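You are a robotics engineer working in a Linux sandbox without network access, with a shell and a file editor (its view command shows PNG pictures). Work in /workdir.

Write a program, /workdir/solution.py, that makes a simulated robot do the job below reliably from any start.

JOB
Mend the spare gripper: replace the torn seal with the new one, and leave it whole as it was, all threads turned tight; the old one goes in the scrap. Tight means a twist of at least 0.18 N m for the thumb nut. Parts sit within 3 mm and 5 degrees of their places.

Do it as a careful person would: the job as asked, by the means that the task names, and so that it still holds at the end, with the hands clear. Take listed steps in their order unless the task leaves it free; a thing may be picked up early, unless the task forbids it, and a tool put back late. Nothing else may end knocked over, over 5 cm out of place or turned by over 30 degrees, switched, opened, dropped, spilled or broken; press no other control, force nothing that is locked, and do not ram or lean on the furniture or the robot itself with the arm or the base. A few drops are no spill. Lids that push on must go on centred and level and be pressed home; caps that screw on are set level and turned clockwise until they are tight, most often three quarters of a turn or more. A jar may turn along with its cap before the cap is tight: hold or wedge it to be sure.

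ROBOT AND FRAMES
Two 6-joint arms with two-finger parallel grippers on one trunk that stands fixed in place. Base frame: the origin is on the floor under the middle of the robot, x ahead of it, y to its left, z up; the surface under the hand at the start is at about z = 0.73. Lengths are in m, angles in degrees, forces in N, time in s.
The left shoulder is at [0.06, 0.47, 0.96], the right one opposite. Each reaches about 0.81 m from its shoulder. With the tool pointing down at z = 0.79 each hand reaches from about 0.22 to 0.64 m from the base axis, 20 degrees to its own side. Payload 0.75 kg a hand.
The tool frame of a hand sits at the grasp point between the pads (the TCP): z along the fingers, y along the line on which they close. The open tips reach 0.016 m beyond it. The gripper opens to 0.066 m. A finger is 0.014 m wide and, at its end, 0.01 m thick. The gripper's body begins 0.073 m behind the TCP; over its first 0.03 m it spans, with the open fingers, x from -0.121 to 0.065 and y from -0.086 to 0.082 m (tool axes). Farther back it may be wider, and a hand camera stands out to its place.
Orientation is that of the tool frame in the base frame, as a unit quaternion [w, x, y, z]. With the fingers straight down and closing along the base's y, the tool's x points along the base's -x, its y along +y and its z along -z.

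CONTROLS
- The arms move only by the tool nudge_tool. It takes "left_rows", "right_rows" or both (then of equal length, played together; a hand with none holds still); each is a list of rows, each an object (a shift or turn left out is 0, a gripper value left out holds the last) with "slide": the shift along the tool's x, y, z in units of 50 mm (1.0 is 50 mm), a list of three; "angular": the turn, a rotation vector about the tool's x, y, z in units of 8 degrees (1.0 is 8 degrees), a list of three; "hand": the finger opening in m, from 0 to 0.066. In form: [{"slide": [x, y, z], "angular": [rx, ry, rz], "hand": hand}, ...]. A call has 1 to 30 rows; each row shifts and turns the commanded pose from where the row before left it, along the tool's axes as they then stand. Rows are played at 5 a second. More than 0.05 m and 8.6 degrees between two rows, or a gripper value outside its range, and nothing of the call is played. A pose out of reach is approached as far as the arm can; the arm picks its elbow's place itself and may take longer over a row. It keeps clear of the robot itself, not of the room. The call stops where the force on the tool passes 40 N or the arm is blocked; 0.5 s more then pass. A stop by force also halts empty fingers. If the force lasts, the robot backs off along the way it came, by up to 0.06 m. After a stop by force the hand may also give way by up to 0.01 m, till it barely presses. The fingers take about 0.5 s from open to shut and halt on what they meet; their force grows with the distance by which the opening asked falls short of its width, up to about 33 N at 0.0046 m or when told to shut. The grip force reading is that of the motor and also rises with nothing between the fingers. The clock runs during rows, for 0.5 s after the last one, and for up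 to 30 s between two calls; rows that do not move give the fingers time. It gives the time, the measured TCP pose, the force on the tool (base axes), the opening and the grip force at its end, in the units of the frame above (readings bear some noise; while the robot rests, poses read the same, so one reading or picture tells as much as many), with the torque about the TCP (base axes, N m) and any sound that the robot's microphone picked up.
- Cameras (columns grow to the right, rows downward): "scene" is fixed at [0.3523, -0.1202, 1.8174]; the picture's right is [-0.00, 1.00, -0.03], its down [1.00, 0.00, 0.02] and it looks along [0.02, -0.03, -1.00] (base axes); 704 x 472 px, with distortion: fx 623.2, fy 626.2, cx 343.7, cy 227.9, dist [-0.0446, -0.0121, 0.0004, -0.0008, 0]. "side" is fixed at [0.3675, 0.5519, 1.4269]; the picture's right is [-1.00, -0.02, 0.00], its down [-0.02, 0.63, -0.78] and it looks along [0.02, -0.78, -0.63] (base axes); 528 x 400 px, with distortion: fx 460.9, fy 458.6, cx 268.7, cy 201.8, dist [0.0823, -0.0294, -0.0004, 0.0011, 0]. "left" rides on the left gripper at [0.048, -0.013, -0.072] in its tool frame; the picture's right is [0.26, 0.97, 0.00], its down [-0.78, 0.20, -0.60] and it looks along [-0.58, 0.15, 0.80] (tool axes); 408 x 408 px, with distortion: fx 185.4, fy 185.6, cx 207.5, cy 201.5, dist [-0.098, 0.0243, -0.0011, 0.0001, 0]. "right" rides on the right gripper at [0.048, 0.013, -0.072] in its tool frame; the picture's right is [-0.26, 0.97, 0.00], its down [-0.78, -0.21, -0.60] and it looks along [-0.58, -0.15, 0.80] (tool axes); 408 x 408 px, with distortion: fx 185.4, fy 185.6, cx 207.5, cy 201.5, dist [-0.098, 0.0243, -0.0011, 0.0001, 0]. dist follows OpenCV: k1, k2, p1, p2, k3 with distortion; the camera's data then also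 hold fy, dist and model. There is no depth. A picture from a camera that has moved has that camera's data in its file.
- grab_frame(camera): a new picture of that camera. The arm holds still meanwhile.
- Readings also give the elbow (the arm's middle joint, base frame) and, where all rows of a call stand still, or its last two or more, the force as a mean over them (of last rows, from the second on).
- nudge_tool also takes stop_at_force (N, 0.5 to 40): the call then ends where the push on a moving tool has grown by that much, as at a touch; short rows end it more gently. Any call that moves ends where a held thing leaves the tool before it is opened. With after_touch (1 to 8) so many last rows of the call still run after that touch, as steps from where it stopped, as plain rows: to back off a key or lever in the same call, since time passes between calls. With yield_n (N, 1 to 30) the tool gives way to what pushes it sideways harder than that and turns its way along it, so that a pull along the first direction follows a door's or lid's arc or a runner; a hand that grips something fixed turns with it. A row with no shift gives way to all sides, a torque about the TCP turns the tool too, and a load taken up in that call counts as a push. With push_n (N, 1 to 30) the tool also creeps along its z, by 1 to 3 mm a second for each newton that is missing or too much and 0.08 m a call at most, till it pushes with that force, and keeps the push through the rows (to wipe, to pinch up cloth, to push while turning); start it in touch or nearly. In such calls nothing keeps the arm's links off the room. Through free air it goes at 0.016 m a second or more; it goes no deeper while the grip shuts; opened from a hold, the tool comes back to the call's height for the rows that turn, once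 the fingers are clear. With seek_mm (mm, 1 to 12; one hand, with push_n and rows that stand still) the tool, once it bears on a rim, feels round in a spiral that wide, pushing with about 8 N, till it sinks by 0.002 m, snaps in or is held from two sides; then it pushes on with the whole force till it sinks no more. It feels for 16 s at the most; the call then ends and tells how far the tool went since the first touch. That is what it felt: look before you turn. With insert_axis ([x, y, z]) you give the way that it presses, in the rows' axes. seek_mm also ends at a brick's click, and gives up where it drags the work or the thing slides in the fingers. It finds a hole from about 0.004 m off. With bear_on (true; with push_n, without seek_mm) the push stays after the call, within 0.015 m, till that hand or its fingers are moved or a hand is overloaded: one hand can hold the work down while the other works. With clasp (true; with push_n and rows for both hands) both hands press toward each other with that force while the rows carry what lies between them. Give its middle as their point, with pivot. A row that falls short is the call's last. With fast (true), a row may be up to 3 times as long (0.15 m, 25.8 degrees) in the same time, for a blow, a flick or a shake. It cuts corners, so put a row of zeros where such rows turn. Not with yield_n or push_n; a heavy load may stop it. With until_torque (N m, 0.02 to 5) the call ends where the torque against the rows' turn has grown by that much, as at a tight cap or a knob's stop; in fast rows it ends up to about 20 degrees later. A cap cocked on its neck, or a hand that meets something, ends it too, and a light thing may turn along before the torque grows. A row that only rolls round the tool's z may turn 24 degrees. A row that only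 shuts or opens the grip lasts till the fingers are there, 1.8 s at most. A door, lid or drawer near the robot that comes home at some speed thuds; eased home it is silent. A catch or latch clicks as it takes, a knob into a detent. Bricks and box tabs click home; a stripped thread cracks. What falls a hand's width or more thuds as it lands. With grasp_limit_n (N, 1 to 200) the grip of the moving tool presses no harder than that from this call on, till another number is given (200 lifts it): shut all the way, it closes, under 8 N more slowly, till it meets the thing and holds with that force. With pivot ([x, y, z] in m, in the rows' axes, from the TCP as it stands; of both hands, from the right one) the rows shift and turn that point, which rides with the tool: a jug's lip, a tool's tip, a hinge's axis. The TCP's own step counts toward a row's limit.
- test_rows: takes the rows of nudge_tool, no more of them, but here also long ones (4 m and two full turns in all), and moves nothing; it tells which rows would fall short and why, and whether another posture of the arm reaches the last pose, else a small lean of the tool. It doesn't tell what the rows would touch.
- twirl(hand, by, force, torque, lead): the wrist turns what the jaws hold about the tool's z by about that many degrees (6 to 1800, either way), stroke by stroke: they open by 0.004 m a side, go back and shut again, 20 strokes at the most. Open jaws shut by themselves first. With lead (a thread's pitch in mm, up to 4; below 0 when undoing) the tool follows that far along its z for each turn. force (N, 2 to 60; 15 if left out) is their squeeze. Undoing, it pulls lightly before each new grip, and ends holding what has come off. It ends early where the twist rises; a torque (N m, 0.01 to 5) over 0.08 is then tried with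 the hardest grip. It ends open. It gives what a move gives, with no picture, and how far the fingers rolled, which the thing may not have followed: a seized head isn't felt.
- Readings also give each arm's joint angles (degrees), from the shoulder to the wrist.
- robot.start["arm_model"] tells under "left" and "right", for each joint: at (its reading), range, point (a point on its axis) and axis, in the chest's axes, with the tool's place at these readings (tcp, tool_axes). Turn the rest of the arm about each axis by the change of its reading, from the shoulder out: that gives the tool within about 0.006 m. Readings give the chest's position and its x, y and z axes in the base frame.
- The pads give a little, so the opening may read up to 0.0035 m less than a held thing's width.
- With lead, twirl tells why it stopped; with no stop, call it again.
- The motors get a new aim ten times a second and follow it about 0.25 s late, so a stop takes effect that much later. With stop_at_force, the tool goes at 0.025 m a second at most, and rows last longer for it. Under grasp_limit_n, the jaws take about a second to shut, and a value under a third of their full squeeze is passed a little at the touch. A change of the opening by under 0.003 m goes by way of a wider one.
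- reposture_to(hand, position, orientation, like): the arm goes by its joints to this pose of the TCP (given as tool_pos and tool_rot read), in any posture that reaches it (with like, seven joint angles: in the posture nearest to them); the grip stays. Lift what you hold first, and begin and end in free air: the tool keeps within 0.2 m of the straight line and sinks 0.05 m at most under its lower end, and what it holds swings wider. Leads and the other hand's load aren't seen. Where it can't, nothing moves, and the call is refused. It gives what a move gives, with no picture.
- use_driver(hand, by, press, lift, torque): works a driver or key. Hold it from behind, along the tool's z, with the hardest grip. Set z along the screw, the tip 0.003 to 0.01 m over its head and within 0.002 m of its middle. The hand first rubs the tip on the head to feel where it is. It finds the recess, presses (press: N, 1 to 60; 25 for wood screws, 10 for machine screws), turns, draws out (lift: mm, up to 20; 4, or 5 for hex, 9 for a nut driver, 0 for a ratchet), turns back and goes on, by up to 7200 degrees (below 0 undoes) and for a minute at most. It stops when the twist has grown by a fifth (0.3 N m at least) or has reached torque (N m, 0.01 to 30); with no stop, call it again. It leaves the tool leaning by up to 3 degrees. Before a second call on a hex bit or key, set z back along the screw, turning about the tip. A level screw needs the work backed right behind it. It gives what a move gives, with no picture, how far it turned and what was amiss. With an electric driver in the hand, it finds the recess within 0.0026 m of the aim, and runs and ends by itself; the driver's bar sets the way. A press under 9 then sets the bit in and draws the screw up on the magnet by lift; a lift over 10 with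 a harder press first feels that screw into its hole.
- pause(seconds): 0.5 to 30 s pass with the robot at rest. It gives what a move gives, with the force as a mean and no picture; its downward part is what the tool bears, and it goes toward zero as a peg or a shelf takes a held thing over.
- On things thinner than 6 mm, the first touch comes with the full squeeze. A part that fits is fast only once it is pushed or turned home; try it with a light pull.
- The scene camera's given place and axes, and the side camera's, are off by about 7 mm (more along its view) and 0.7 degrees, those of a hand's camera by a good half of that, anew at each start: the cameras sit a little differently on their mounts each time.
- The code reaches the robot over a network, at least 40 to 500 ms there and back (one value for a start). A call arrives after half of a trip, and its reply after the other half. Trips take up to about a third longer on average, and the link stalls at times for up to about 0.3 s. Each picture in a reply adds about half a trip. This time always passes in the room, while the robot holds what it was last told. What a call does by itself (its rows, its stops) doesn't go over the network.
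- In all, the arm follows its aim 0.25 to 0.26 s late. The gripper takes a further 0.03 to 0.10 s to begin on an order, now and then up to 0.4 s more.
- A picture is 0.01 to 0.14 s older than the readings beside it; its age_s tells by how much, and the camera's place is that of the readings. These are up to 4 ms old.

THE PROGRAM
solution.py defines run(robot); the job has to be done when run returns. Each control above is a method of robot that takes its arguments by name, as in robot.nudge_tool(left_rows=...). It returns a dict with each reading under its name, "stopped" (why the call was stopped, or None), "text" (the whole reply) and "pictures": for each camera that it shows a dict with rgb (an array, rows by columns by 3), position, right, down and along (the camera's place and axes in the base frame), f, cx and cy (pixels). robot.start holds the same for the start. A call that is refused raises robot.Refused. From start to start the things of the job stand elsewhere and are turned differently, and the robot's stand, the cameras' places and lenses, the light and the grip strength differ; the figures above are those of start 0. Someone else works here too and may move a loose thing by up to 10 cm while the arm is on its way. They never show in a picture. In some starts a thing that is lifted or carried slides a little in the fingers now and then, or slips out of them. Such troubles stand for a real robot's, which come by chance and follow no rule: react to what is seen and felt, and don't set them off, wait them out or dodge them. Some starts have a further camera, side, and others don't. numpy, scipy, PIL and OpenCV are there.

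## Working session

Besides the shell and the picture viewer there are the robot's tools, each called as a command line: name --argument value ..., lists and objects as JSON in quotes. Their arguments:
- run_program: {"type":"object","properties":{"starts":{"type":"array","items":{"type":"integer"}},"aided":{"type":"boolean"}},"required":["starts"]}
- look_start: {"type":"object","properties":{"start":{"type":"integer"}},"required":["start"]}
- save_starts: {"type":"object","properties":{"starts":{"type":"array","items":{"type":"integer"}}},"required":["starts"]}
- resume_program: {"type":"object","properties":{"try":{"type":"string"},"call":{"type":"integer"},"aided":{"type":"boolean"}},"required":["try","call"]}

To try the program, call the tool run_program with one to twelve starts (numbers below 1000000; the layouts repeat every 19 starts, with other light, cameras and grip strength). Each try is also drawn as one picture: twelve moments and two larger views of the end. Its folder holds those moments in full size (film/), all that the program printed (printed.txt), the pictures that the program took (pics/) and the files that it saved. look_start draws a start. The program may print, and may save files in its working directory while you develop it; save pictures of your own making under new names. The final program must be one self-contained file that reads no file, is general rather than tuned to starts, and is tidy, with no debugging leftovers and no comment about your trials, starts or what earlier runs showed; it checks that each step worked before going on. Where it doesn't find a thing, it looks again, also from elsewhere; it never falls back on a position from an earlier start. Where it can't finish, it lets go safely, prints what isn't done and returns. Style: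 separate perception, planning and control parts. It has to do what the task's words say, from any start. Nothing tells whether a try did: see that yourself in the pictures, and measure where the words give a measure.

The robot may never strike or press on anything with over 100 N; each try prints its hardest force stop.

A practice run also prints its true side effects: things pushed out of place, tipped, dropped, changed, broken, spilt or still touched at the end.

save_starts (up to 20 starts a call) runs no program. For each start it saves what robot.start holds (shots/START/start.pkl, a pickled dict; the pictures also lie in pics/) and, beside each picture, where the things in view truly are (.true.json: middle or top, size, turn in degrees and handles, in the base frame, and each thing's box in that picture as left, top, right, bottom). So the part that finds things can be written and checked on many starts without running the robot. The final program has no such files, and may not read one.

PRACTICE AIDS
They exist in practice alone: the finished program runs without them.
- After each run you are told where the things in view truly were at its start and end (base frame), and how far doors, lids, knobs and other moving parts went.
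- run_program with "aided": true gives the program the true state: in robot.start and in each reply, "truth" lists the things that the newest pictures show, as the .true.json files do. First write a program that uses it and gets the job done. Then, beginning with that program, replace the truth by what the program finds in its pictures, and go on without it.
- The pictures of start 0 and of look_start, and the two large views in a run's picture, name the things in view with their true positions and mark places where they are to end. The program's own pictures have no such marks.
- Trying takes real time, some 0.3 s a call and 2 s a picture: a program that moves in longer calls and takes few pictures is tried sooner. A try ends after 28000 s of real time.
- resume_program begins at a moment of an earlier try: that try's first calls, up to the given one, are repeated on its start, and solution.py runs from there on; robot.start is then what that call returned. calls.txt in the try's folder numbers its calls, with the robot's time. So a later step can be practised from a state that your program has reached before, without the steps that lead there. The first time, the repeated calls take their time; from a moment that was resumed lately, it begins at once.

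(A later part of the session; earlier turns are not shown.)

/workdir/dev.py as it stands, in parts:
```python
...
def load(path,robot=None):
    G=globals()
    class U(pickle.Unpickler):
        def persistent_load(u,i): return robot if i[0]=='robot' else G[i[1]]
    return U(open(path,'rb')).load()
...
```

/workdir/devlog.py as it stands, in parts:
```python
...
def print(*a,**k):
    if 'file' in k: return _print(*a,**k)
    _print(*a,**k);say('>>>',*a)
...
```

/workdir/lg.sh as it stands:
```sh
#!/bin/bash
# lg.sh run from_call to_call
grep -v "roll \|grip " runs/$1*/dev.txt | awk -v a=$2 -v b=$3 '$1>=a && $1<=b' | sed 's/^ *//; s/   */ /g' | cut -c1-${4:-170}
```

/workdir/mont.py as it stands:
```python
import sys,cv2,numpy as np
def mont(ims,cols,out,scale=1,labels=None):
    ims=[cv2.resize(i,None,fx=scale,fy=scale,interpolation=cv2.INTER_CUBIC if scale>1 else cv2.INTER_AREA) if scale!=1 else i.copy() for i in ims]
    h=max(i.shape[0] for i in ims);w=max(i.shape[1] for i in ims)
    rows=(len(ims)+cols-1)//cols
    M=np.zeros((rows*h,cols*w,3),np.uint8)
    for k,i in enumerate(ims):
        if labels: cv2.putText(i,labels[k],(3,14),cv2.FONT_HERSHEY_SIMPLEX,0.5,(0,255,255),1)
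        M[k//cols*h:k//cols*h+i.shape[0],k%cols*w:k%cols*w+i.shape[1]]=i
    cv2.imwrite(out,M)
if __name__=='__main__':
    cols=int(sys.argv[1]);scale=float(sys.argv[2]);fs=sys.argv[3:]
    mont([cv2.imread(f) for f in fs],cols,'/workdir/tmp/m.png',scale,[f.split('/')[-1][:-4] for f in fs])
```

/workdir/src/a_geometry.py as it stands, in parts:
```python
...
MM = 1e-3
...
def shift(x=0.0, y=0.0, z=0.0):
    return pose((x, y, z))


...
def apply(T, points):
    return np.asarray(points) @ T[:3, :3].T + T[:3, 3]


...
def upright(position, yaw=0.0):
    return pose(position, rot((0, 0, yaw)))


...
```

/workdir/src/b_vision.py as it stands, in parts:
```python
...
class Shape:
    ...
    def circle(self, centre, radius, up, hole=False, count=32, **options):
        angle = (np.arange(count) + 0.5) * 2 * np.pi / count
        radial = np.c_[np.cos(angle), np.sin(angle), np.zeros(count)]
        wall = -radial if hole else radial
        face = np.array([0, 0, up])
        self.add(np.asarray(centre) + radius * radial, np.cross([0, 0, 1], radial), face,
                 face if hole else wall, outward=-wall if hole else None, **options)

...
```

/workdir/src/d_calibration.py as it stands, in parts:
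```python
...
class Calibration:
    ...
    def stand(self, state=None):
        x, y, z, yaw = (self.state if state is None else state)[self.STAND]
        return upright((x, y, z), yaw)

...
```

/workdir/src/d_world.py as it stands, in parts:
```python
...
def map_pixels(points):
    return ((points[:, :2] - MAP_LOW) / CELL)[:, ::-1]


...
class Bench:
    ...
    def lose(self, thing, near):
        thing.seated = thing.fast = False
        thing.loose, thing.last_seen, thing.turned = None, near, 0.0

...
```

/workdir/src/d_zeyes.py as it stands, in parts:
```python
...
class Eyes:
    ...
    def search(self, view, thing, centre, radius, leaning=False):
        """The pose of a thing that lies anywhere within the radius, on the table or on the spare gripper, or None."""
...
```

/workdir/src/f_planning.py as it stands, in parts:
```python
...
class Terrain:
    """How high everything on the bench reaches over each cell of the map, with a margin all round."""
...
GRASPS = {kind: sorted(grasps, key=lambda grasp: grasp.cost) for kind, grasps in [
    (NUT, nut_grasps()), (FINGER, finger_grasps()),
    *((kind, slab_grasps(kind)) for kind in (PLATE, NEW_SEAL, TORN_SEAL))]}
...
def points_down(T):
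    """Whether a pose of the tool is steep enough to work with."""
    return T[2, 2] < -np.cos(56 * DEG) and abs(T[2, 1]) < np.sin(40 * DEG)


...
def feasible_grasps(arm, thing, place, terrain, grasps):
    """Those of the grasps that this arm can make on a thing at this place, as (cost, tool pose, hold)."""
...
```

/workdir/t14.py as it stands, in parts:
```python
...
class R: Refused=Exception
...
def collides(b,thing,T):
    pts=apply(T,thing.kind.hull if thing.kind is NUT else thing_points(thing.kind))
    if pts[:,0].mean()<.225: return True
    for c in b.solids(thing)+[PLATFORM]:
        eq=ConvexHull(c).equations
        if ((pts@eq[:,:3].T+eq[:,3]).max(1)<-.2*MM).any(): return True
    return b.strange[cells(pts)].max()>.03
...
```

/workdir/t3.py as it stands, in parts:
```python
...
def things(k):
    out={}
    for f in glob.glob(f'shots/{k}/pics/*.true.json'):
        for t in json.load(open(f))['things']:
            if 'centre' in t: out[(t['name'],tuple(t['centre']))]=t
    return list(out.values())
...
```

```bash
cd /workdir && ./lg.sh 025_start42 228 245 190; echo ======; ./lg.sh 025_start43 196 262 190 | grep -v "settle\|sink\|stir"; echo =====;  ./lg.sh 025_start46 90 106 190;  ./lg.sh 025_start46 205 232 190
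```

```text
230 588 !! MONKEY dropped thumb nut at (382.0 -102.1 168.8 yaw 60 tilt 0) v [0.07 0.08 0.07] now [([277.0, -87.0, 8.0], 180), ([273.0, -149.0, 8.0], 0)]
230 588 >>> trying again: the thumb nut slipped out of the jaws
233 595 went right (382.1 -100.7 201.7 yaw 0 lean 0) miss [0.32 0.27 1.86] F [1.4 1.4 0. ]
234 595 search p34 thumb nut (False,) (270.0 -145.9 -0.2 yaw 0 tilt 0) m1.00/n40 m0.66/n59 m0.48/n46 true-bel [ 2.98 -3.12 0.17] tilt 0 1.8s
234 595 plan NONE 0.3s
234 595 plan NONE 0.3s
234 595 >>> trying again: there is no way to take the torn seal
234 595 plan NONE 0.3s
234 595 >>> trying again: there is no way to take the thumb nut
235 602 went right (271.4 -145.4 198.8 yaw -0 lean 0) miss [ 1.4 0.5 -1.07] F [2.5 5.2 1. ]
236 602 search p35 thumb nut (False,) (275.4 -82.2 15.8 yaw 0 tilt 180) m0.89/n64 m1.00/n44 m1.00/n44 true-bel [ 1.64 -4.76 0.17] tilt 180 1.8s
236 602 plan NONE 0.2s
236 602 >>> trying again: there is no way to take the thumb nut
237 608 went right (273.7 -84.7 199.1 yaw 0 lean 0) miss [-1.62 -2.46 -0.71] F [-0.1 -1.7 -1.5]
238 608 search p36 thumb nut (False,) (275.0 -83.0 15.8 yaw 0 tilt 180) m0.84/n64 m1.00/n44 m1.00/n41 true-bel [ 2.05 -4.03 0.17] tilt 180 1.7s
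238 608 plan NONE 0.2s
238 608 >>> trying again: there is no way to take the thumb nut
239 613 went right (276.6 -81.8 199.4 yaw -0 lean 0) miss [ 1.61 1.12 -0.45] F [0.4 2.2 0.6]
240 613 search p37 thumb nut (False,) (274.5 -82.7 15.8 yaw 0 tilt 180) m0.91/n64 m1.00/n44 m1.00/n41 true-bel [ 2.51 -4.3 0.17] tilt 180 1.7s
240 613 plan NONE 0.2s
240 613 >>> trying again: there is no way to take the thumb nut
241 619 went right (274.2 -81.9 200.3 yaw 0 lean 0) miss [-0.25 0.75 0.45] F [ 1.5 1.3 -0.9]
242 619 search p38 thumb nut (False,) (275.0 -83.0 15.8 yaw 0 tilt 180) m0.81/n64 m1.00/n44 m1.00/n41 true-bel [ 2. -4.02 0.17] tilt 180 1.8s
242 619 plan NONE 0.2s
242 619 >>> trying again: there is no way to take the thumb nut
243 624 went right (274.0 -82.3 200.2 yaw 0 lean 0) miss [-1.02 0.65 0.38] F [ 1.8 2.1 -0.6]
244 624 search p39 thumb nut (False,) (274.7 -83.1 15.8 yaw 0 tilt 180) m0.83/n64 m1.00/n44 m1.00/n41 true-bel [ 2.3 -3.86 0.17] tilt 180 1.6s
244 624 plan NONE 0.2s
244 624 >>> trying again: there is no way to take the thumb nut
245 630 went right (274.6 -83.5 199.5 yaw -0 lean 0) miss [-0.06 -0.38 -0.32] F [ 0.1 0.1 -0.2]
======
198 494 !! MONKEY dropped new seal at (411.1 -123.7 138.8 yaw 1 tilt 1) v [ 0. -0.01 0. ] now [([414.0, -131.0, 117.0], 0)]
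198 494 >>> trying again: the new seal slipped out of the jaws
201 503 went right (408.4 -122.7 201.9 yaw 0 lean 0) miss [-1.62 0.8 2.99] F [-0.2 -1.5 -0.6]
202 503 search p29 new seal (False,) (412.3 -124.5 110.8 yaw 0 tilt 0) m0.90/n293 m0.62/n120 m0.39/n195 true-bel [ 1.67 -6.48 1.21] tilt 0 1.4s
202 503 plan right final cost -0.04 from (411.6 -123.6 110.9 yaw 1 tilt 0) tool (411.6 -123.6 117.9 yaw -89 lean 0) to (411.6 -123.6 110.9 yaw 1 tilt 0) tool (411.6 -123.6 117.9 yaw -89 lean
203 509 went right (412.4 -121.4 167.0 yaw -89 lean 0) miss [0.78 2.22 0.16] F [4.2 4.9 0.5]
204 509 stand p30 right True m0.92/n413 innov [0.2 1.5 0.6 | 0.2 -0.3 0.3] 0.2s
204 509 locate p30 new seal (411.3 -123.7 111.9 yaw 1 tilt 0) m0.93/n294 [-0.1 -0.2 0.2 | 0.0 0.0 -0.1] true-bel [ 2.75 -7.29 0.15] tilt 0
208 519 went right (412.1 -122.2 176.5 yaw -89 lean 0) miss [ 0.72 0.7 -0.47] F [ 0.4 1.5 -0.9]
209 519 hold p31 True m0.96/n280 [-0.0 0.4 0.8 | -0.2 -0.5 -0.1] true-bel [ 2.02 -7.61 -0.74] tilt 0
209 519 stand p31 right False innov [0.0 0.0 0.0 | 0.0 0.0 0.0] 0.0s
215 536 let go (412.5 -123.8 112.3 yaw 0 tilt 0) F [ 0.9 -0.2 8.1]
218 540 stand p32 right True m0.94/n417 innov [-0.5 0.3 -0.4 | 0.0 -0.2 0.3] 0.2s
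218 540 locate p32 new seal (411.5 -123.5 112.2 yaw 1 tilt 0) m0.95/n289 [0.1 -0.1 0.4 | 0.0 0.0 -0.3] true-bel [ 2.51 -6.46 -0.16] tilt 0
218 540 CHECKPOINT 07
218 540 BRING cover plate seat
218 540 plan right final cost 0.07 from (350.9 -337.7 -0.3 yaw -15 tilt 0) tool (350.9 -337.7 16.2 yaw -105 lean 0) to (411.4 -123.4 121.7 yaw 1 tilt 0) tool (411.4 -123.4 138.2 yaw -89 lean
219 544 went right (348.9 -338.7 54.4 yaw -105 lean 0) miss [-2.06 -1.08 -0.31] F [ 0.8 -0.6 -0.6]
220 544 locate p33 cover plate None m0.18/n322 expected (350.9 -337.7 -0.3 yaw -15 tilt 0) true-bel [ 10.07 -59.34 -0.24] tilt 0
220 544 >>> trying again: the cover plate is not where it was
221 550 went right (351.3 -337.7 202.0 yaw 0 lean 0) miss [ 0.36 -0.06 2.24] F [1.1 0.7 0.5]
222 550 search p34 cover plate (False,) (363.1 -390.7 -0.7 yaw -16 tilt 0) m1.00/n340 m0.46/n340 m0.44/n334 true-bel [-2.14 -6.32 0.21] tilt 0 2.2s
222 550 plan right final cost 0.11 from (363.1 -390.7 -0.3 yaw -16 tilt 0) tool (363.1 -390.7 16.2 yaw 74 lean 0) to (411.4 -123.4 121.7 yaw 1 tilt 0) tool (411.4 -123.4 138.2 yaw 91 lean 0)
223 556 went right (360.5 -391.9 51.5 yaw 74 lean 1) miss [-2.6 -1.25 -3.19] F [-1.4 0. -2. ]
224 556 locate p35 cover plate (362.8 -390.6 0.9 yaw -16 tilt 0) m0.95/n324 [-0.4 -0.1 1.7 | 0.0 0.0 -0.1] true-bel [-1.78 -6.36 -1.44] tilt 0
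228 567 went right (410.0 -124.1 188.9 yaw 91 lean 0) miss [-1.47 -0.22 1.44] F [-2.8 -1.7 -2.7]
229 567 hold p36 True m0.86/n290 [-0.1 -0.2 0.6 | 0.2 -0.6 0.4] true-bel [ 2.18 -7.13 -0.05] tilt 0
229 567 stand p36 right False innov [0.0 0.0 0.0 | 0.0 0.0 0.0] 0.0s
235 580 let go (412.7 -122.4 122.1 yaw 1 tilt 0) F [ 0.4 -1.5 6.7]
238 583 stand p37 right True m0.92/n422 innov [-0.9 -1.0 -0.0 | -0.6 -0.0 0.1] 0.2s
238 583 locate p37 cover plate (411.8 -123.3 121.0 yaw 1 tilt 0) m0.94/n307 [0.2 0.3 -0.1 | 0.0 0.0 -0.1] true-bel [ 3.23 -5.75 0.49] tilt 0
238 583 CHECKPOINT 08
238 583 BRING thumb nut seat
238 583 plan NONE 0.3s
238 583 plan right cost 0.57 from (510.1 -390.7 2.6 yaw 1 tilt 0) tool (510.1 -390.7 19.1 yaw 91 lean 0) to (370.0 -490.0 -0.9 yaw -15 tilt 0) tool (370.0 -490.0 15.6 yaw 75 lean 0) 0.8s
239 590 went right (511.2 -389.1 58.8 yaw 91 lean 0) miss [1.18 1.63 0.19] F [-1.8 -0.1 -1.5]
240 590 locate p38 torn seal (509.9 -391.0 3.9 yaw 1 tilt 0) m0.85/n317 [-0.1 -0.2 0.2 | 0.0 0.0 0.1] true-bel [-1.94 -9.05 0.11] tilt 0
248 602 !! MONKEY dropped torn seal at (479.3 -414.4 57.7 yaw -3 tilt 0) v [-0.05 -0.03 0.06] now [([507.0, -401.0, 9.0], 0)]
248 602 >>> trying again: the torn seal slipped out of the jaws
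250 606 plan NONE 0.2s
250 606 >>> trying again: there is no way to take the thumb nut
251 611 went right (344.2 -155.4 200.5 yaw 0 lean 0) miss [0.73 1.04 1.37] F [ 0.9 -0.4 -0.2]
252 611 search p40 thumb nut (False,) (343.7 -157.6 -0.9 yaw 0 tilt 0) m1.00/n44 m0.69/n64 m0.66/n59 true-bel [ 1.31 -3.39 0.9 ] tilt 0 1.9s
252 611 plan NONE 0.3s
252 611 >>> trying again: there is no way to take the thumb nut
253 616 went right (344.4 -158.3 197.7 yaw 0 lean 0) miss [ 0.68 -0.68 -1.45] F [-0.3 0.2 -1.6]
254 616 search p41 thumb nut (False,) (343.8 -157.5 -0.9 yaw 0 tilt 0) m1.00/n44 m0.69/n64 m0.68/n62 true-bel [ 1.24 -3.46 0.9 ] tilt 0 1.7s
254 616 plan NONE 0.2s
254 616 >>> trying again: there is no way to take the thumb nut
255 621 went right (343.6 -157.1 199.6 yaw 0 lean 0) miss [-0.11 0.45 0.46] F [ 1.4 2.3 -0.3]
256 621 search p42 thumb nut (False,) (343.9 -157.5 -0.9 yaw 0 tilt 0) m1.00/n44 m0.69/n64 m0.68/n63 true-bel [ 1.14 -3.5 0.9 ] tilt 0 1.8s
256 621 plan NONE 0.3s
256 621 >>> trying again: there is no way to take the thumb nut
257 626 went right (342.6 -158.0 197.8 yaw -0 lean 0) miss [-1.3 -0.5 -1.25] F [-0.4 0.1 -2.4]
258 626 search p43 thumb nut (False,) (343.8 -157.5 -0.9 yaw 0 tilt 0) m1.00/n44 m0.69/n64 m0.68/n62 true-bel [ 1.17 -3.55 0.9 ] tilt 0 1.8s
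258 626 plan NONE 0.3s
258 626 >>> trying again: there is no way to take the thumb nut
259 630 went right (343.4 -158.0 198.5 yaw -0 lean 0) miss [-0.38 -0.55 -0.55] F [ 0.3 0.1 -1. ]
260 630 search p44 thumb nut (False,) (343.7 -157.3 -0.9 yaw 0 tilt 0) m1.00/n44 m0.69/n64 m0.68/n62 true-bel [ 1.32 -3.65 0.9 ] tilt 0 1.7s
260 630 plan NONE 0.2s
260 630 >>> trying again: there is no way to take the thumb nut
261 635 went right (342.6 -157.9 200.0 yaw 0 lean 0) miss [-1.03 -0.55 0.95] F [-2.5 -2.1 -2.2]
262 635 search p45 thumb nut (False,) (343.8 -157.4 -0.9 yaw 0 tilt 0) m1.00/n44 m0.69/n64 m0.66/n58 true-bel [ 1.17 -3.58 0.9 ] tilt 0 1.9s
262 635 plan NONE 0.3s
262 635 >>> trying again: there is no way to take the thumb nut
=====
91 234 !! MONKEY dropped thumb nut at (409.7 -77.3 172.6 yaw -73 tilt 2) v [ 0.01 -0.02 0.04] now [([389.0, -33.0, 12.0], 90), ([414.0, -193.0, 139.0], 0)]
91 234 >>> trying again: the thumb nut slipped out of the jaws
95 246 went right (409.0 -79.8 197.4 yaw 0 lean 0) miss [-0.57 -1.18 0.03] F [3.5 4.2 0.1]
96 246 search p14 thumb nut (False,) None m0.95/n44 m0.59/n64 m0.45/n64 2.1s
96 246 search p14 thumb nut (True,) None m0.95/n44 m0.95/n40 m0.97/n36 3.8s
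97 257 went right (409.3 -77.5 198.0 yaw 90 lean 0) miss [-0.28 1.11 0.62] F [2.7 2. 0.5]
98 257 search p15 thumb nut (False,) None m0.27/n44 1.6s
98 257 search p15 thumb nut (True,) None m0.25/n44 2.4s
100 268 went right (409.6 -78.9 197.9 yaw -90 lean 0) miss [ 0.04 -0.31 0.49] F [3.5 3. 0.1]
101 268 search p16 thumb nut (False,) None m0.62/n63 m0.97/n32 m0.43/n44 2.5s
101 268 search p16 thumb nut (True,) None m0.98/n47 m0.61/n63 m0.66/n47 4.3s
102 280 went right (298.9 -78.4 197.7 yaw 0 lean 0) miss [-0.67 0.19 0.31] F [-0.5 -0.2 -1.4]
103 280 search p17 thumb nut (False,) (392.0 -26.0 9.6 yaw -46 tilt 90) m0.74/n42 m0.73/n42 m0.48/n62 true-bel [ 2.71 -1.45 2.44] tilt 90 2.1s
103 280 CHECKPOINT 03
103 280 BRING thumb nut table
103 280 plan right cost 0.32 from (408.5 -192.8 128.4 yaw -0 tilt 0) tool (408.5 -192.8 147.5 yaw -90 lean 0) to (550.0 -480.0 -2.6 yaw -30 tilt 0) tool (550.0 -480.0 16.5 yaw -120 lean 0) 3
104 290 went right (408.5 -192.2 189.6 yaw -90 lean 0) miss [-0.06 0.57 -0.78] F [ 2.4 1.7 -0.4]
105 290 stand p18 right True m0.95/n302 innov [-0.4 0.8 -0.7 | 0.1 -0.1 0.1] 0.2s
206 537 stand p29 right True m0.91/n426 innov [0.5 0.1 -0.3 | 0.0 0.1 0.1] 0.2s
206 537 locate p29 new seal (407.7 -129.6 111.8 yaw 0 tilt 3) m0.89/n294 [-0.5 -0.1 0.3 | -0.1 2.5 0.0] true-bel [ 5.12 -1.38 0.24] tilt 0
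206 537 CHECKPOINT 07
206 537 BRING cover plate seat
206 537 plan right final cost 0.08 from (571.3 -350.0 -0.6 yaw -30 tilt 0) tool (566.3 -358.7 15.9 yaw 60 lean 0) to (408.1 -129.6 121.4 yaw 0 tilt 0) tool (408.1 -139.6 137.9 yaw 90 lean 0)
207 543 went right (567.0 -358.5 55.0 yaw 60 lean 0) miss [0.67 0.21 0.61] F [ 1.1 -0.1 0. ]
208 543 locate p30 cover plate (571.8 -348.6 0.6 yaw -30 tilt 0) m0.97/n340 [-0.3 1.5 -0.3 | 0.0 0.0 0.1] true-bel [ 4.21 -2.38 -1.15] tilt 0
212 553 went right (406.5 -140.6 183.5 yaw 90 lean 0) miss [-1.64 -0.75 -3.13] F [ 2.2 1.6 -1.6]
213 553 hold p31 True m0.89/n320 [-0.1 -0.5 0.1 | 0.2 -0.3 -0.1] true-bel [ 4.63 -1.09 0.34] tilt 0
213 553 stand p31 right False innov [0.0 0.0 0.0 | 0.0 0.0 0.0] 0.0s
216 559 settle True 2 miss [-0.3 0.5 0.0 | -0.2 0.0 0.1]
217 561 sink 7.5 tool (408.0 -140.1 162.0 yaw 90 lean 1) part (407.7 -130.5 145.6 yaw -0 tilt 1) F [-1.4 -2.5 -3.3] w 55.9
219 564 settle True 2 miss [-0.0 -0.1 0.7 | -0.6 0.4 -0.1]
220 566 sink 8.2 tool (408.6 -139.6 155.7 yaw 90 lean 1) part (408.3 -130.1 139.2 yaw -0 tilt 1) F [-1.5 -1.7 -2.8] w 55.9
221 568 let go (410.0 -128.4 121.5 yaw -0 tilt 1) F [-2.2 -2.1 4.7]
224 573 stand p32 right True m0.85/n439 innov [-0.9 -1.4 -0.1 | -0.1 -0.3 -0.1] 0.2s
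224 573 locate p32 cover plate (408.9 -128.9 121.2 yaw 0 tilt 0) m0.88/n337 [0.3 0.4 -0.1 | 0.0 0.0 0.0] true-bel [ 6.09 -0.06 0.3 ] tilt 0
224 573 CHECKPOINT 08
224 573 BRING thumb nut seat
224 573 plan NONE 0.1s
224 573 plan right cost 1.63 from (398.3 -283.5 4.5 yaw 71 tilt 2) tool (458.7 -304.3 20.7 yaw -19 lean 2) to (590.0 -370.0 -0.2 yaw -15 tilt 0) tool (573.4 -431.8 15.3 yaw -105 lean 0) 4.3s
225 584 went right (457.7 -305.1 60.7 yaw -18 lean 2) miss [-0.09 0.24 -0.46] F [-1.7 -0.7 -0.7]
226 584 locate p33 torn seal (398.1 -284.0 3.9 yaw 71 tilt 2) m0.81/n206 [-0.5 0.0 0.6 | 0.9 -0.6 -0.2] true-bel [ 3.93 -0.77 0.09] tilt 0
230 591 settle False 2 miss [1.0 0.4 3.0 | 0.1 0.2 -0.4]
232 598 went right (572.1 -432.8 31.6 yaw -105 lean 0) miss [-1.08 0.11 -0.58] F [-0.3 -0.3 -1.5]
```

```bash
cd /workdir && cat t14.py; cat dev.py | head -60; nproc; free -g | head -2; ./lg.sh 025_start40 213 232 190 | grep -v "went"; ./lg.sh 025_start40 285 312 190; echo ====;  ./lg.sh 025_start41 205 330 190 | grep -v "went\|settle\|sink\|stir" | head -60
```

```text
"""coverage incl. raking"""
from dev import *
import sys,time
from multiprocessing import Pool
class R: Refused=Exception
def upgrade(job):
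    b=job.bench
    for t in b.things: t.__dict__.setdefault('tried',[])
    if not hasattr(b,'inland'):
        inland = np.zeros(MAP_SHAPE, np.uint8);paint(inland, np.argwhere(b.bare)[::7, ::-1], 1, 0);b.inland = cv2.erode(inland, disc(15 * MM / CELL)) > 0
    return job
def collides(b,thing,T):
    pts=apply(T,thing.kind.hull if thing.kind is NUT else thing_points(thing.kind))
    if pts[:,0].mean()<.225: return True
    for c in b.solids(thing)+[PLATFORM]:
        eq=ConvexHull(c).equations
        if ((pts@eq[:,:3].T+eq[:,3]).max(1)<-.2*MM).any(): return True
    return b.strange[cells(pts)].max()>.03
def case(a):
    run,ck,idx,rest,xy,yaw=a
    job=upgrade(load('runs/%s/ck_%02d.pkl'%(run,ck),R())[1])
    b=job.bench;thing=b.things[idx];b.lose(thing,None)
    T=b.stand@upright((*xy,0),yaw)@thing.kind.rests[rest]
    if collides(b,thing,T):
        T=shift(z=5.5*MM)@T
        if collides(b,thing,T): return -1,0
    ter=Terrain(b,thing);t=time.time()
    for k in range(3):
        b.note(thing,T)
        if any(any(feasible_grasps(arm,thing,T,ter,GRASPS[thing.kind])) for arm in job.arms): return k+1,time.time()-t
        sw=plan_sweep(b,job.arms,thing) if k<2 else None
        if not sw: return 0 if k==0 else 4,time.time()-t
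        d=sw[1][2][:3,3]-sw[1][1][:3,3];T=shift(*(d-unit(d)*9*MM))@T
        T=shift(z=b.ground(apply(T,thing.kind.middle),thing)-apply(T,thing.kind.hull)[:,2].min())@T
SET={'nut':(8,2,0),'nutside':(8,2,1),'nutflip':(8,2,2),'fing1':(11,1,1),'fing3':(11,1,3),'fing4':(11,1,4),'plate':(7,4,0),'seal':(6,6,0),'torn':(5,5,0)}
if __name__=='__main__':
  runs=sys.argv[1].split(',');names=sys.argv[2].split(',');N=int(sys.argv[3]);rows=[]
  with Pool(2) as p:
    for run in runs:
      ims=[]
      for nm in names:
        rng=np.random.default_rng(0);ck,idx,rest=SET[nm]
        cs=[(run,ck,idx,rest,(rng.normal(0,.055),rng.uniform(-.13,.13)),rng.uniform(0,6.28)) for _ in range(N)]
        r,t=np.array(p.map(case,cs,1)).T;r=r.astype(int)
        print(run,nm,'direct %d one %d two %d | none %d stuck %d'%tuple((r==k).sum() for k in(1,2,3,0,4)),'max %.0fs'%t.max(),flush=True)
        job=load('runs/%s/ck_%02d.pkl'%(run,ck),R())[1];b=job.bench;ter=Terrain(b,b.things[idx])
        im=np.repeat(np.uint8(230-np.clip(ter.height/0.2,0,1)**.4*200)[...,None],3,2)
        for c,k in zip(cs,r):
            if k>=0: cv2.circle(im,tuple(map(int,map_pixels(apply(b.stand,[(*c[4],0)]))[0])),3,[(0,0,255),(0,170,0),(255,120,0),(255,0,255),(0,160,255)][k],-1)
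        im=im[35:265,130:470].copy();cv2.putText(im,run[4:]+' '+nm,(2,12),0,.45,(255,255,255));ims.append(np.pad(im,((2,2),(2,2),(0,0))))
      rows.append(np.hstack(ims))
  cv2.imwrite('tmp/m.png',np.vstack(rows))
import glob,pickle,json,sys,os
for _f in sorted(glob.glob('/workdir/src/[a-z]_*.py')):
    exec(compile(open(_f).read(),_f,'exec'))
from mont import mont
np.set_printoptions(precision=2,suppress=True,linewidth=170)
def load_pic(path):
    d=json.load(open(path+'.json')); d['rgb']=cv2.imread(path+'.png')[:,:,::-1]
    return Picture(d)
def overlay(pic,items,scale=4,box=None,pad=15,size=None,gamma=1.0):
    outs=[Outline(pic,s,T,b) for s,T,b in items]
    px=np.concatenate([o.pixel for o in outs])
    if box is None:
        if len(px)==0: box=(0,0,pic.width,pic.height)
        else:
            lo=np.maximum(px.min(0)-pad,0).astype(int);hi=np.minimum(px.max(0)+pad,[pic.width,pic.height]).astype(int)
            box=(lo[0],lo[1],hi[0],hi[1])
    if size: scale=size/max(box[2]-box[0],box[3]-box[1])
    im=cv2.resize(pic.rgb[box[1]:box[3],box[0]:box[2],::-1],None,fx=scale,fy=scale,interpolation=cv2.INTER_CUBIC)
    im=(255*(im/255.)**gamma).astype(np.uint8)
    cols=[(0,255,0),(255,0,255),(255,255,0),(0,128,255)]
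    for k,o in enumerate(outs):
        for p in o.pixel:
            q=((p-box[:2]+.5)*scale-.5)*16
            cv2.circle(im,(int(q[0]),int(q[1])),16,cols[k%4],-1,cv2.LINE_AA,4)
    return im
def fmt(t): return '[%s | %s]'%(' '.join('%6.1f'%(x/MM) for x in t[:3]),' '.join('%5.1f'%(x/DEG) for x in t[3:]))
def qpose(p,q): return pose(p,Rotation.from_quat([q[1],q[2],q[3],q[0]]).as_matrix())
def bundle(build,par,free,groups,rounds=4,sig=0.7,prior_sd=2.0,verbose=True):
    """build(par,key)->Shape; groups: dict(T,prior,cov,views=[(pic,key,blockers)])"""
    p0=dict(par)
    for it in range(rounds):
        n=len(free);H=np.eye(n)/prior_sd**2;g=np.array([(p0[k]-par[k])/prior_sd**2 for k in free]);back=[];ss=0;sw=0
        cache={}
        for G in groups:
            A=np.zeros((6+n,6+n));b=np.zeros(6+n)
            for pic,key,bl in G['views']:
                if key not in cache:
                    s=build(par,key);ds=[]
                    for k in free:
                        e=1e-4
                        s2=build({**par,k:par[k]+e},key)
                        if len(s2.point)!=len(s.point): e=-e;s2=build({**par,k:par[k]+e},key)
                        ds.append((s2.point-s.point)/e)
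                    cache[key]=(s,np.array(ds))
                s,ds=cache[key]
                o=Outline(pic,s,G['T'],bl)
                if len(o.index)<5: continue
                ev=EdgeEvidence(pic,o,4)
                w,aim=ev.equations(np.zeros(len(o.index)),sig)
                J=np.c_[o.jacobian,np.einsum('knj,nj->nk',ds[:,o.index],o.jacobian[:,:3])]
                ss+=w@aim**2;sw+=w.sum()
                w=w/0.5**2
                A+=J.T@(J*w[:,None]);b+=J.T@(w*aim)
            P=np.linalg.inv(G['cov']);A[:6,:6]+=P;b[:6]+=P@gap(G['T'],G['prior'])
            Ai=np.linalg.inv(A[:6,:6])
            H+=A[6:,6:]-A[6:,:6]@Ai@A[:6,6:];g+=b[6:]-A[6:,:6]@Ai@b[:6]
            back.append((Ai,A[:6,6:],b[:6]))
        d=np.linalg.solve(H,g);sd=np.sqrt(np.diag(np.linalg.inv(H)))
        for k,x in zip(free,d): par[k]+=x
        for G,(Ai,B,b) in zip(groups,back): G['T']=G['T']@step(Ai@(b-B@d))
2
               total        used        free      shared  buff/cache   available
Mem:               3           0           3           0           0           3
213 574 !! MONKEY dropped thumb nut at (358.9 -115.4 153.6 yaw 61 tilt 1) v [ 0. 0. -0.02] now [([364.0, -117.0, 145.0], 0), ([342.0, -432.0, 8.0], 0)]
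213 574 >>> trying again: the thumb nut slipped out of the jaws
217 582 search p32 thumb nut (False,) (358.5 -117.4 134.8 yaw 0 tilt 0) m0.89/n44 m0.89/n44 m0.74/n26 true-bel [5.52 0.36 2.19] tilt 0 2.1s
217 582 plan right final cost 0.03 from (358.2 -116.0 134.8 yaw 1 tilt 0) tool (358.2 -116.0 152.8 yaw -89 lean 0) to (358.2 -116.0 134.8 yaw 1 tilt 0) tool (358.2 -116.0 152.8 yaw -89 lean 
219 589 stand p33 right True m0.69/n489 innov [0.1 1.2 0.5 | -0.2 -0.2 -0.2] 0.2s
219 589 locate p33 thumb nut (357.5 -116.5 134.8 yaw 0 tilt 0) m0.95/n44 [-0.6 -0.4 0.0 | 0.0 0.0 -0.8] true-bel [ 6.45 -0.5 2.23] tilt 0
223 598 settle True 2 miss [-0.0 -0.3 1.2 | -0.2 0.2 -0.1]
231 619 settle True 2 miss [0.4 0.8 1.2 | -0.1 0.2 0.2]
285 768 settle True 1 miss [0.3 -0.4 -0.3 | 0.1 0.3 -0.0]
286 770 sink 7.2 tool (361.0 -241.9 155.8 yaw 136 lean 0) part (361.0 -242.0 140.9 yaw -134 tilt 0) F [-1.8 -1. 3.5] w 24.0
287 776 stir 6.1 tool (361.6 -241.4 155.8 yaw 136 lean 1) part (361.6 -241.6 141.0 yaw -134 tilt 1) F [-0.7 -0.5 9. ] w 24.0
288 782 stir 7.1 tool (362.8 -241.1 155.7 yaw 136 lean 1) part (362.6 -241.4 140.9 yaw -134 tilt 1) F [1.2 1.7 8.5] w 24.0
289 785 went right (359.9 -242.6 176.1 yaw 136 lean 0) miss [-0.2 -0.89 -0.55] F [-0.9 -0.2 -1.2]
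290 785 hold p37 True m1.00/n41 [0.1 0.1 0.3 | 0.0 0.0 0.0] true-bel [4.95 0.93 0.36] tilt 1
290 785 stand p37 right True m0.87/n234 innov [-0.3 -0.1 -0.2 | -0.0 -0.1 -0.0] 0.2s
292 791 sink 7.9 tool (360.8 -242.2 155.9 yaw 136 lean 0) part (361.0 -242.5 141.4 yaw -134 tilt 0) F [-3. -2.2 6.8] w 24.0
293 796 stir 6.6 tool (363.0 -240.7 155.6 yaw 136 lean 0) part (363.2 -241.0 141.1 yaw -134 tilt 0) F [2.7 1.6 8.6] w 24.0
296 807 !! MONKEY kept hold thumb nut
297 811 stir 7.3 tool (363.4 -237.6 149.2 yaw 136 lean 1) part (363.3 -238.0 134.7 yaw -134 tilt 1) F [ 7.2 7.7 -5.6] w 20.6
297 811 let go (363.3 -238.0 134.7 yaw -134 tilt 1) F [ 7.2 7.7 -5.6]
300 815 stand p38 right True m0.76/n361 innov [-0.1 -0.1 0.6 | -0.0 -0.0 -0.0] 0.2s
300 815 locate p38 thumb nut None m0.23/n44 expected (360.4 -241.8 134.5 yaw 1 tilt 0) true-bel [11.61 6.85 0.49] tilt 90
300 815 >>> trying again: the thumb nut is not where it was
301 822 went right (359.9 -242.6 198.3 yaw 0 lean 0) miss [-0.49 -0.72 0.97] F [-1.7 -1.4 -0.9]
302 822 search p39 thumb nut (False,) None m1.00/n35 m0.54/n50 m0.46/n51 1.8s
302 822 search p39 thumb nut (True,) None m1.00/n35 m1.00/n35 m1.00/n35 3.5s
303 832 went right (361.9 -240.2 197.3 yaw 90 lean 0) miss [ 1.53 1.62 -0.03] F [ 1.5 1.7 -1.5]
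304 832 search p40 thumb nut (False,) (376.1 -226.4 140.3 yaw -44 tilt 88) m1.00/n44 m0.64/n64 m1.00/n24 true-bel [ 1.52 -2.86 2.38] tilt 90 2.2s
304 832 plan NONE 0.1s
304 832 plan right cost 1.01 from (458.0 -443.5 0.8 yaw 2 tilt 0) tool (456.2 -379.6 18.4 yaw 92 lean 0) to (600.0 -500.0 -2.7 yaw 15 tilt 0) tool (583.4 -438.2 14.9 yaw 105 lean 0) 2.1s
305 843 went right (455.1 -379.2 57.8 yaw 91 lean 0) miss [-1.14 0.37 1.03] F [-2. -0.3 -0.7]
306 843 locate p41 torn seal (457.5 -445.4 2.1 yaw 1 tilt 0) m0.84/n193 [-0.5 -1.8 0.8 | 0.0 0.0 -0.3] true-bel [ 1.51 -3.64 1.86] tilt 0
310 854 went right (582.3 -438.7 28.3 yaw 105 lean 0) miss [-1.26 -0.11 -0.85] F [-6.2 0.4 -0.9]
312 858 let go (601.9 -499.9 -2.4 yaw 15 tilt 0) F [-3.1 -0.3 0.8]
====
205 498 !! MONKEY dropped thumb nut at (357.6 -260.2 164.2 yaw 101 tilt 0) v [ 0.01 0.04 -0.02] now [([357.0, -315.0, 8.0], 180), ([358.0, -280.0, 8.0], 0)]
205 498 >>> trying again: the thumb nut slipped out of the jaws
209 505 search p31 thumb nut (False,) (355.9 -312.7 15.2 yaw 0 tilt 180) m0.84/n64 m1.00/n44 m1.00/n44 true-bel [ 1.12 -2.28 0.82] tilt 180 2.0s
209 505 plan NONE 109.9s
209 505 plan NONE 0.2s
209 505 >>> trying again: there is no way to take the torn seal
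209 505 plan NONE 109.7s
209 505 >>> trying again: there is no way to take the thumb nut
211 538 search p32 thumb nut (False,) (355.9 -311.6 -0.8 yaw 0 tilt 0) m1.00/n44 m0.77/n64 m1.00/n38 true-bel [ 1.14 -3.36 0.82] tilt 180 1.8s
211 538 plan right cost 0.38 from (355.9 -311.6 -0.8 yaw 0 tilt 0) tool (356.6 -314.4 17.1 yaw -75 lean 20) to (330.0 -490.0 -0.8 yaw -120 tilt 0) tool (332.5 -491.4 17.1 yaw -30 lean 20) 2.
213 546 locate p33 thumb nut (356.5 -311.8 -0.8 yaw 0 tilt 0) m1.00/n44 [0.7 -0.2 0.0 | 0.0 0.0 0.0] true-bel [ 0.48 -3.16 0.82] tilt 180
221 564 let go (328.4 -490.7 -0.1 yaw -120 tilt 0) F [-1.4 0.1 11.8]
224 568 locate p34 thumb nut (329.2 -490.6 -0.8 yaw 0 tilt 0) m0.93/n43 [-0.5 0.6 -0.7 | -0.1 -0.2 119.6] true-bel [-1.23 -6.43 0.82] tilt 180
224 568 plan right final cost 0.07 from (329.2 -490.6 -0.8 yaw 0 tilt 0) tool (329.2 -490.6 17.2 yaw -15 lean 0) to (363.0 -113.3 136.4 yaw 135 tilt 0) tool (363.0 -113.3 154.4 yaw 45 lean 0
227 578 locate p35 thumb nut (328.2 -491.7 -0.8 yaw 0 tilt 0) m0.89/n44 [-1.0 -1.1 0.0 | 0.0 0.0 0.0] true-bel [-0.25 -5.31 0.82] tilt 180
234 593 hold p36 True m0.66/n38 [0.1 0.4 1.1 | 0.0 0.0 0.0] true-bel [ 2.33 -2.54 3.85] tilt 179
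234 593 stand p36 right True m0.83/n373 innov [-0.8 -0.0 -0.2 | 0.3 0.0 -0.0] 0.2s
236 598 let go (363.2 -113.9 138.2 yaw 135 tilt 1) F [1. 1.5 0.1]
239 601 stand p37 right True m0.82/n408 innov [-0.3 -0.3 0.2 | 0.1 -0.1 0.0] 0.2s
239 601 locate p37 thumb nut None m0.48/n44 expected (363.3 -113.0 136.4 yaw 0 tilt 0) true-bel [ 5.71 -1.04 0.62] tilt 136
239 601 >>> trying again: the thumb nut is not where it was
241 605 search p38 thumb nut (False,) (365.1 -111.5 136.4 yaw 0 tilt 0) m0.64/n44 m0.66/n44 m0.44/n64 true-bel [ 3.89 -2.46 0.62] tilt 136 1.9s
241 605 plan right final cost 0.03 from (363.3 -113.0 136.4 yaw 0 tilt 0) tool (363.3 -113.0 154.4 yaw -90 lean 0) to (363.3 -113.0 136.4 yaw 0 tilt 0) tool (363.3 -113.0 154.4 yaw -90 lean 
243 612 stand p39 right True m0.64/n502 innov [0.2 -1.2 0.5 | 0.5 -0.2 0.0] 0.2s
243 612 locate p39 thumb nut (367.2 -110.5 136.4 yaw 0 tilt 0) m0.75/n44 [3.9 2.4 0.0 | 0.0 0.0 0.0] true-bel [ 1.79 -3.46 0.63] tilt 136
```

```bash
cd /workdir && cat > t21.py <<'E'
"""map of direct graspability of an upright nut on the table round the fixture"""
from dev import *
import sys,time
from multiprocessing import Pool
from t14 import collides,R
def row(a):
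    run,ck,idx,rest,x,ys=a
    job=load('runs/%s/ck_%02d.pkl'%(run,ck),R())[1]
    b=job.bench;thing=b.things[idx];b.lose(thing,None);ter=Terrain(b,thing);out=[]
    for y in ys:
        T=b.stand@upright((x,y,0),0)@thing.kind.rests[rest]
        if collides(b,thing,T):
            T=shift(z=5.5*MM)@T
            if collides(b,thing,T): out.append(-1);continue
        gs=[g for g in GRASPS[thing.kind] if points_down(thing.kind.rests[rest]@g.T)]
        out.append(next((k+1 for k,arm in enumerate(job.arms) if any(feasible_grasps(arm,thing,T,ter,gs))),0))
    return out
if __name__=='__main__':
  xs=np.arange(-.18,.18,.015);ys=np.arange(-.21,.24,.015);ims=[]
  with Pool(2) as p:
    for run in sys.argv[1].split(','):
        ck,idx,rest=8,2,int(sys.argv[2])
        r=p.map(row,[(run,ck,idx,rest,x,ys) for x in xs],1)
        job=load('runs/%s/ck_%02d.pkl'%(run,ck),R())[1];b=job.bench;ter=Terrain(b,b.things[idx])
        im=np.repeat(np.uint8(230-np.clip(ter.height/0.2,0,1)**.4*200)[...,None],3,2)
        for x,ks in zip(xs,r):
            for y,k in zip(ys,ks):
                if k>=0: cv2.circle(im,tuple(map(int,map_pixels(apply(b.stand,[(x,y,0)]))[0])),2,[(0,0,255),(0,170,0),(255,120,0)][k],-1)
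        im=im[25:290,80:490].copy();cv2.putText(im,run[4:],(2,12),0,.45,(255,255,255));ims.append(np.pad(im,((2,2),(2,2),(0,0))))
  cv2.imwrite('tmp/m.png',np.vstack([np.hstack(ims[i:i+2]) for i in range(0,len(ims),2)]))
E
time python3 t21.py 024_start19,024_start26,024_start16,024_start37 0
```

```text
real	0m22.476s
user	0m42.148s
sys	0m0.574s
```

View /workdir/tmp/m.png

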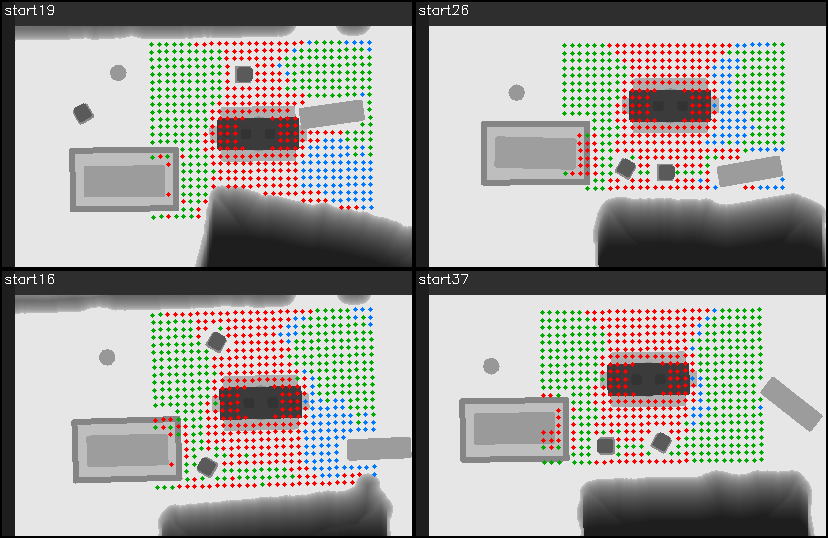

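```bash
cd /workdir && python3 - <<'E'
import re,glob,numpy as np,collections
st=collections.defaultdict(list)
for f in sorted(glob.glob('runs/02[2-5]*/dev.txt')):
    for l in open(f):
        m=re.search(r'(locate|search) p\d+ ([a-z ]+?) (\(\w*,?\) )?\((.*?)\) (m\S+).*true-bel \[(.*?)\]',l)
        if m and 'None' not in l:
            e=np.linalg.norm([float(x) for x in m[6].split()]);mm,n=m[5][1:].split('/n')
            st[m[1],m[2],e<16].append((float(mm),int(n)))
for k in sorted(st):
    v=np.array(st[k]);print(k,len(v),'match pct',np.percentile(v[:,0],[0,5,25,50,100]),'n',np.percentile(v[:,1],[0,5,50,100]))
E
sed -n 1,399p src/b_vision.py | grep -n "^def \|^class \|    def " ; grep -n "class Fit" -A14 src/b_vision.py; grep -n "^def polish" -A62 src/b_vision.py
```

```text
('locate', 'cover plate', np.True_) 111 match pct [0.82  0.86  0.925 0.98  1.   ] n [293.  311.5 332.  340. ]
('locate', 'finger', np.True_) 200 match pct [0.73 0.76 0.8  0.83 0.91] n [118. 121. 139. 174.]
('locate', 'new seal', np.True_) 143 match pct [0.75  0.8   0.845 0.89  1.   ] n [271. 283. 328. 346.]
('locate', 'scrap tray', np.True_) 72 match pct [0.94 0.98 0.99 1.   1.  ] n [19. 21. 70. 92.]
('locate', 'thumb nut', np.True_) 299 match pct [0.73 0.82 0.89 0.93 1.  ] n [40. 44. 44. 44.]
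('locate', 'torn seal', np.True_) 45 match pct [0.64  0.714 0.76  0.82  1.   ] n [193.  206.6 332.  340. ]
('search', 'cover plate', np.True_) 17 match pct [0.8   0.944 0.98  0.98  1.   ] n [292.  307.2 320.  340. ]
('search', 'finger', np.False_) 11 match pct [0.6  0.61 0.62 0.64 0.64] n [149. 163. 177. 179.]
('search', 'finger', np.True_) 3 match pct [0.84 0.84 0.84 0.84 0.86] n [129.  131.9 158.  165. ]
('search', 'new seal', np.False_) 2 match pct [0.78   0.7805 0.7825 0.785  0.79  ] n [ 91.    96.25 143.5  196.  ]
('search', 'new seal', np.True_) 40 match pct [0.7   0.749 0.77  0.79  0.95 ] n [105.   165.95 320.   343.  ]
('search', 'scrap tray', np.False_) 2 match pct [0.87   0.8735 0.8875 0.905  0.94  ] n [ 91.    91.45  95.5  100.  ]
('search', 'scrap tray', np.True_) 39 match pct [0.84 0.84 0.86 0.93 0.99] n [ 87.  89. 102. 148.]
('search', 'thumb nut', np.False_) 11 match pct [0.55  0.585 0.65  0.66  1.   ] n [32.  34.5 39.  44. ]
('search', 'thumb nut', np.True_) 59 match pct [0.47  0.557 0.835 0.98  1.   ] n [22.  39.2 44.  64. ]
('search', 'torn seal', np.True_) 1 match pct [1. 1. 1. 1. 1.] n [243. 243. 243. 243.]
7:class Picture:
10:    def __init__(self, data):
22:    def _balanced_lab(self):
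32:    def project(self, points):
44:    def rays(self, pixels):
51:    def inside(self, pixels, border=2):
56:    def sample(image, pixels):
72:class Shape:
77:    def __init__(self):
82:    def add(self, point, tangent, face, wall, outward=None, look=ANY, only=None, weight=1.0):
91:    def line(self, a, b, face, wall, pitch=2.5 * MM, **options):
97:    def circle(self, centre, radius, up, hole=False, count=32, **options):
105:    def opening(self, centre, half_x, half_y, **options):
113:    def solid(self, corners):
118:    def block(self, low, high, z0, z1, top=None, edges="tsb", hides=True, **options):
120:        def ring(lo, hi, z):
135:    def cylinder(self, centre, radius, z0, z1):
140:    def include(self, other, T=np.eye(4), edges=True):
153:    def done(self):
160:    def thinned(self, count):
168:    def hides(self, eye, points, margin=0.0):
178:class Outline:
181:    def __init__(self, picture, shape, T, blockers=(), spacing=1.5):
201:        def flow(direction):
216:class EdgeEvidence:
222:    def __init__(self, picture, outline, reach):
246:    def support(self, moved, sigma):
250:    def score(self, moved, sigma):
253:    def equations(self, moved, sigma):
261:class Fit:
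264:    def __init__(self, T, covariance, information=np.zeros((6, 6)), match=0.0, count=0.0, score=0.0):
272:def settle_edges(evidence, twist, prior_twist, prior_information, sigmas):
284:def polish(picture, shape, T, prior, prior_information, blockers, rounds=2):
301:def fit_shape(picture, shape, prior, covariance, blockers=(), tries=4):
328:class TopView(Picture):
334:    def __init__(self, picture, camera, level, low, high):
351:    def project(self, points):
354:    def inside(self, pixels, border=0):
357:    def answers(self, look, slack):
374:def disc(radius):
379:def sweep(top, shape, rests, tiles, slack):
261:class Fit:
262-    """A shape's pose in the camera's frame, its covariance and how well the picture bears it out."""
263-
264-    def __init__(self, T, covariance, information=np.zeros((6, 6)), match=0.0, count=0.0, score=0.0):
265-        self.T, self.covariance, self.information = T, covariance, information
266-        self.match, self.count, self.score = match, count, score
267-
268-
269-EDGE_NOISE = 0.9
270-
271-
272-def settle_edges(evidence, twist, prior_twist, prior_information, sigmas):
273-    """Robust least squares on linearised edges; returns the twist and the edges' information."""
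274-    J = evidence.outline.jacobian
275-    for sigma in sigmas:
284:def polish(picture, shape, T, prior, prior_information, blockers, rounds=2):
285-    """Draws the shape onto the nearest edges."""
286-    for _ in range(rounds):
287-        outline = Outline(picture, shape, T, blockers)
288-        if len(outline.index) < 6:
289-            return None
290-        evidence = EdgeEvidence(picture, outline, 3.5)
291-        twist, information = settle_edges(evidence, np.zeros(6), gap(T, prior), prior_information, (1.0, 0.8, 0.6, 0.6))
292-        T = T @ step(twist)
293-    moved = outline.jacobian @ twist
294-    off = gap(prior, T)
295-    count = outline.weight.sum()
296-    match = (evidence.support(moved, 0.8).max(1) > 0.12) @ outline.weight / count
297-    score = 0.5 * (evidence.score(moved, 0.7) - 0.35 * count) - 0.5 * off @ prior_information @ off
298-    return Fit(T, np.linalg.inv(information + prior_information), information, match, count, score)
299-
300-
301-def fit_shape(picture, shape, prior, covariance, blockers=(), tries=4):
302-    """The most likely pose of a shape near a prior one, both in the camera's frame; None if out of sight."""
303-    outline = Outline(picture, shape, prior, blockers)
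304-    if len(outline.index) < 6:
305-        return None
306-    J = outline.jacobian
307-    prior_information = np.linalg.inv(covariance)
308-    doubt = np.percentile(np.sqrt(np.einsum("ni,ij,nj->n", J, covariance, J)), 80)
309-    evidence = EdgeEvidence(picture, outline, float(np.clip(np.ceil(2.5 * doubt + 2), 4, 16)))
310-    normal = np.random.default_rng(0).standard_normal((300, 6))
311-    normal[0] = 0
312-    twists = normal @ np.linalg.cholesky(covariance).T
313-    coarse = float(np.clip(0.4 * doubt, 1.0, 2.5))
314-    ranking = np.argsort(-(0.5 * evidence.score(twists @ J.T, coarse) - 0.25 * np.sum(normal ** 2, 1)))
315-    found = []
316-    for k in [0, *ranking[:3 * tries]]:
317-        twist, _ = settle_edges(evidence, twists[k], np.zeros(6), prior_information, np.geomspace(coarse, 0.7, 6))
318-        found.append((0.5 * evidence.score(J @ twist, 0.8) - 0.5 * twist @ prior_information @ twist, twist))
319-    distinct = []
320-    for _, twist in sorted(found, key=lambda entry: -entry[0]):
321-        if all(np.abs(J @ (twist - other)).max() > 1.0 for other in distinct):
322-            distinct.append(twist)
323-    fits = [polish(picture, shape, prior @ step(twist), prior, prior_information, blockers)
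324-            for twist in distinct[:tries]]
325-    return max((fit for fit in fits if fit), key=lambda fit: fit.score, default=None)
326-
327-
328-class TopView(Picture):
329-    """A picture redrawn on the table's plane, as if its camera had looked straight down."""
330-
331-    CELL = 2 * MM
332-    WAYS = 16
333-
334-    def __init__(self, picture, camera, level, low, high):
335-        eye = camera[:3, 3]
336-        x, y = np.meshgrid(np.arange(low[0], high[0], self.CELL), np.arange(low[1], high[1], self.CELL), indexing="ij")
337-        seen = apply(inv(camera), np.stack([x, y, np.full_like(x, level)], -1))
338-        pixel = picture.project(seen)
339-        self.valid = picture.inside(pixel) & (seen[..., 2] > 0.02)
340-        self.grain = np.linalg.norm(seen, axis=2) ** 1.5 / np.sqrt(eye[2] - level) / picture.K[0, 0]
341-        self.camera = pose(eye, [[0, 1, 0], [1, 0, 0], [0, 0, -1]])
342-        self.height, self.width = x.shape
343-        focal, (row, column) = (eye[2] - level) / self.CELL, (eye[:2] - low) / self.CELL
344-        self.K = np.array([[focal, 0, column], [0, focal, row], [0, 0, 1]])
345-        self.lab = picture.sample(cv2.GaussianBlur(picture.lab, (0, 0), 0.6), pixel)
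346-        smooth = cv2.GaussianBlur(self.lab, (0, 0), 0.7)
```

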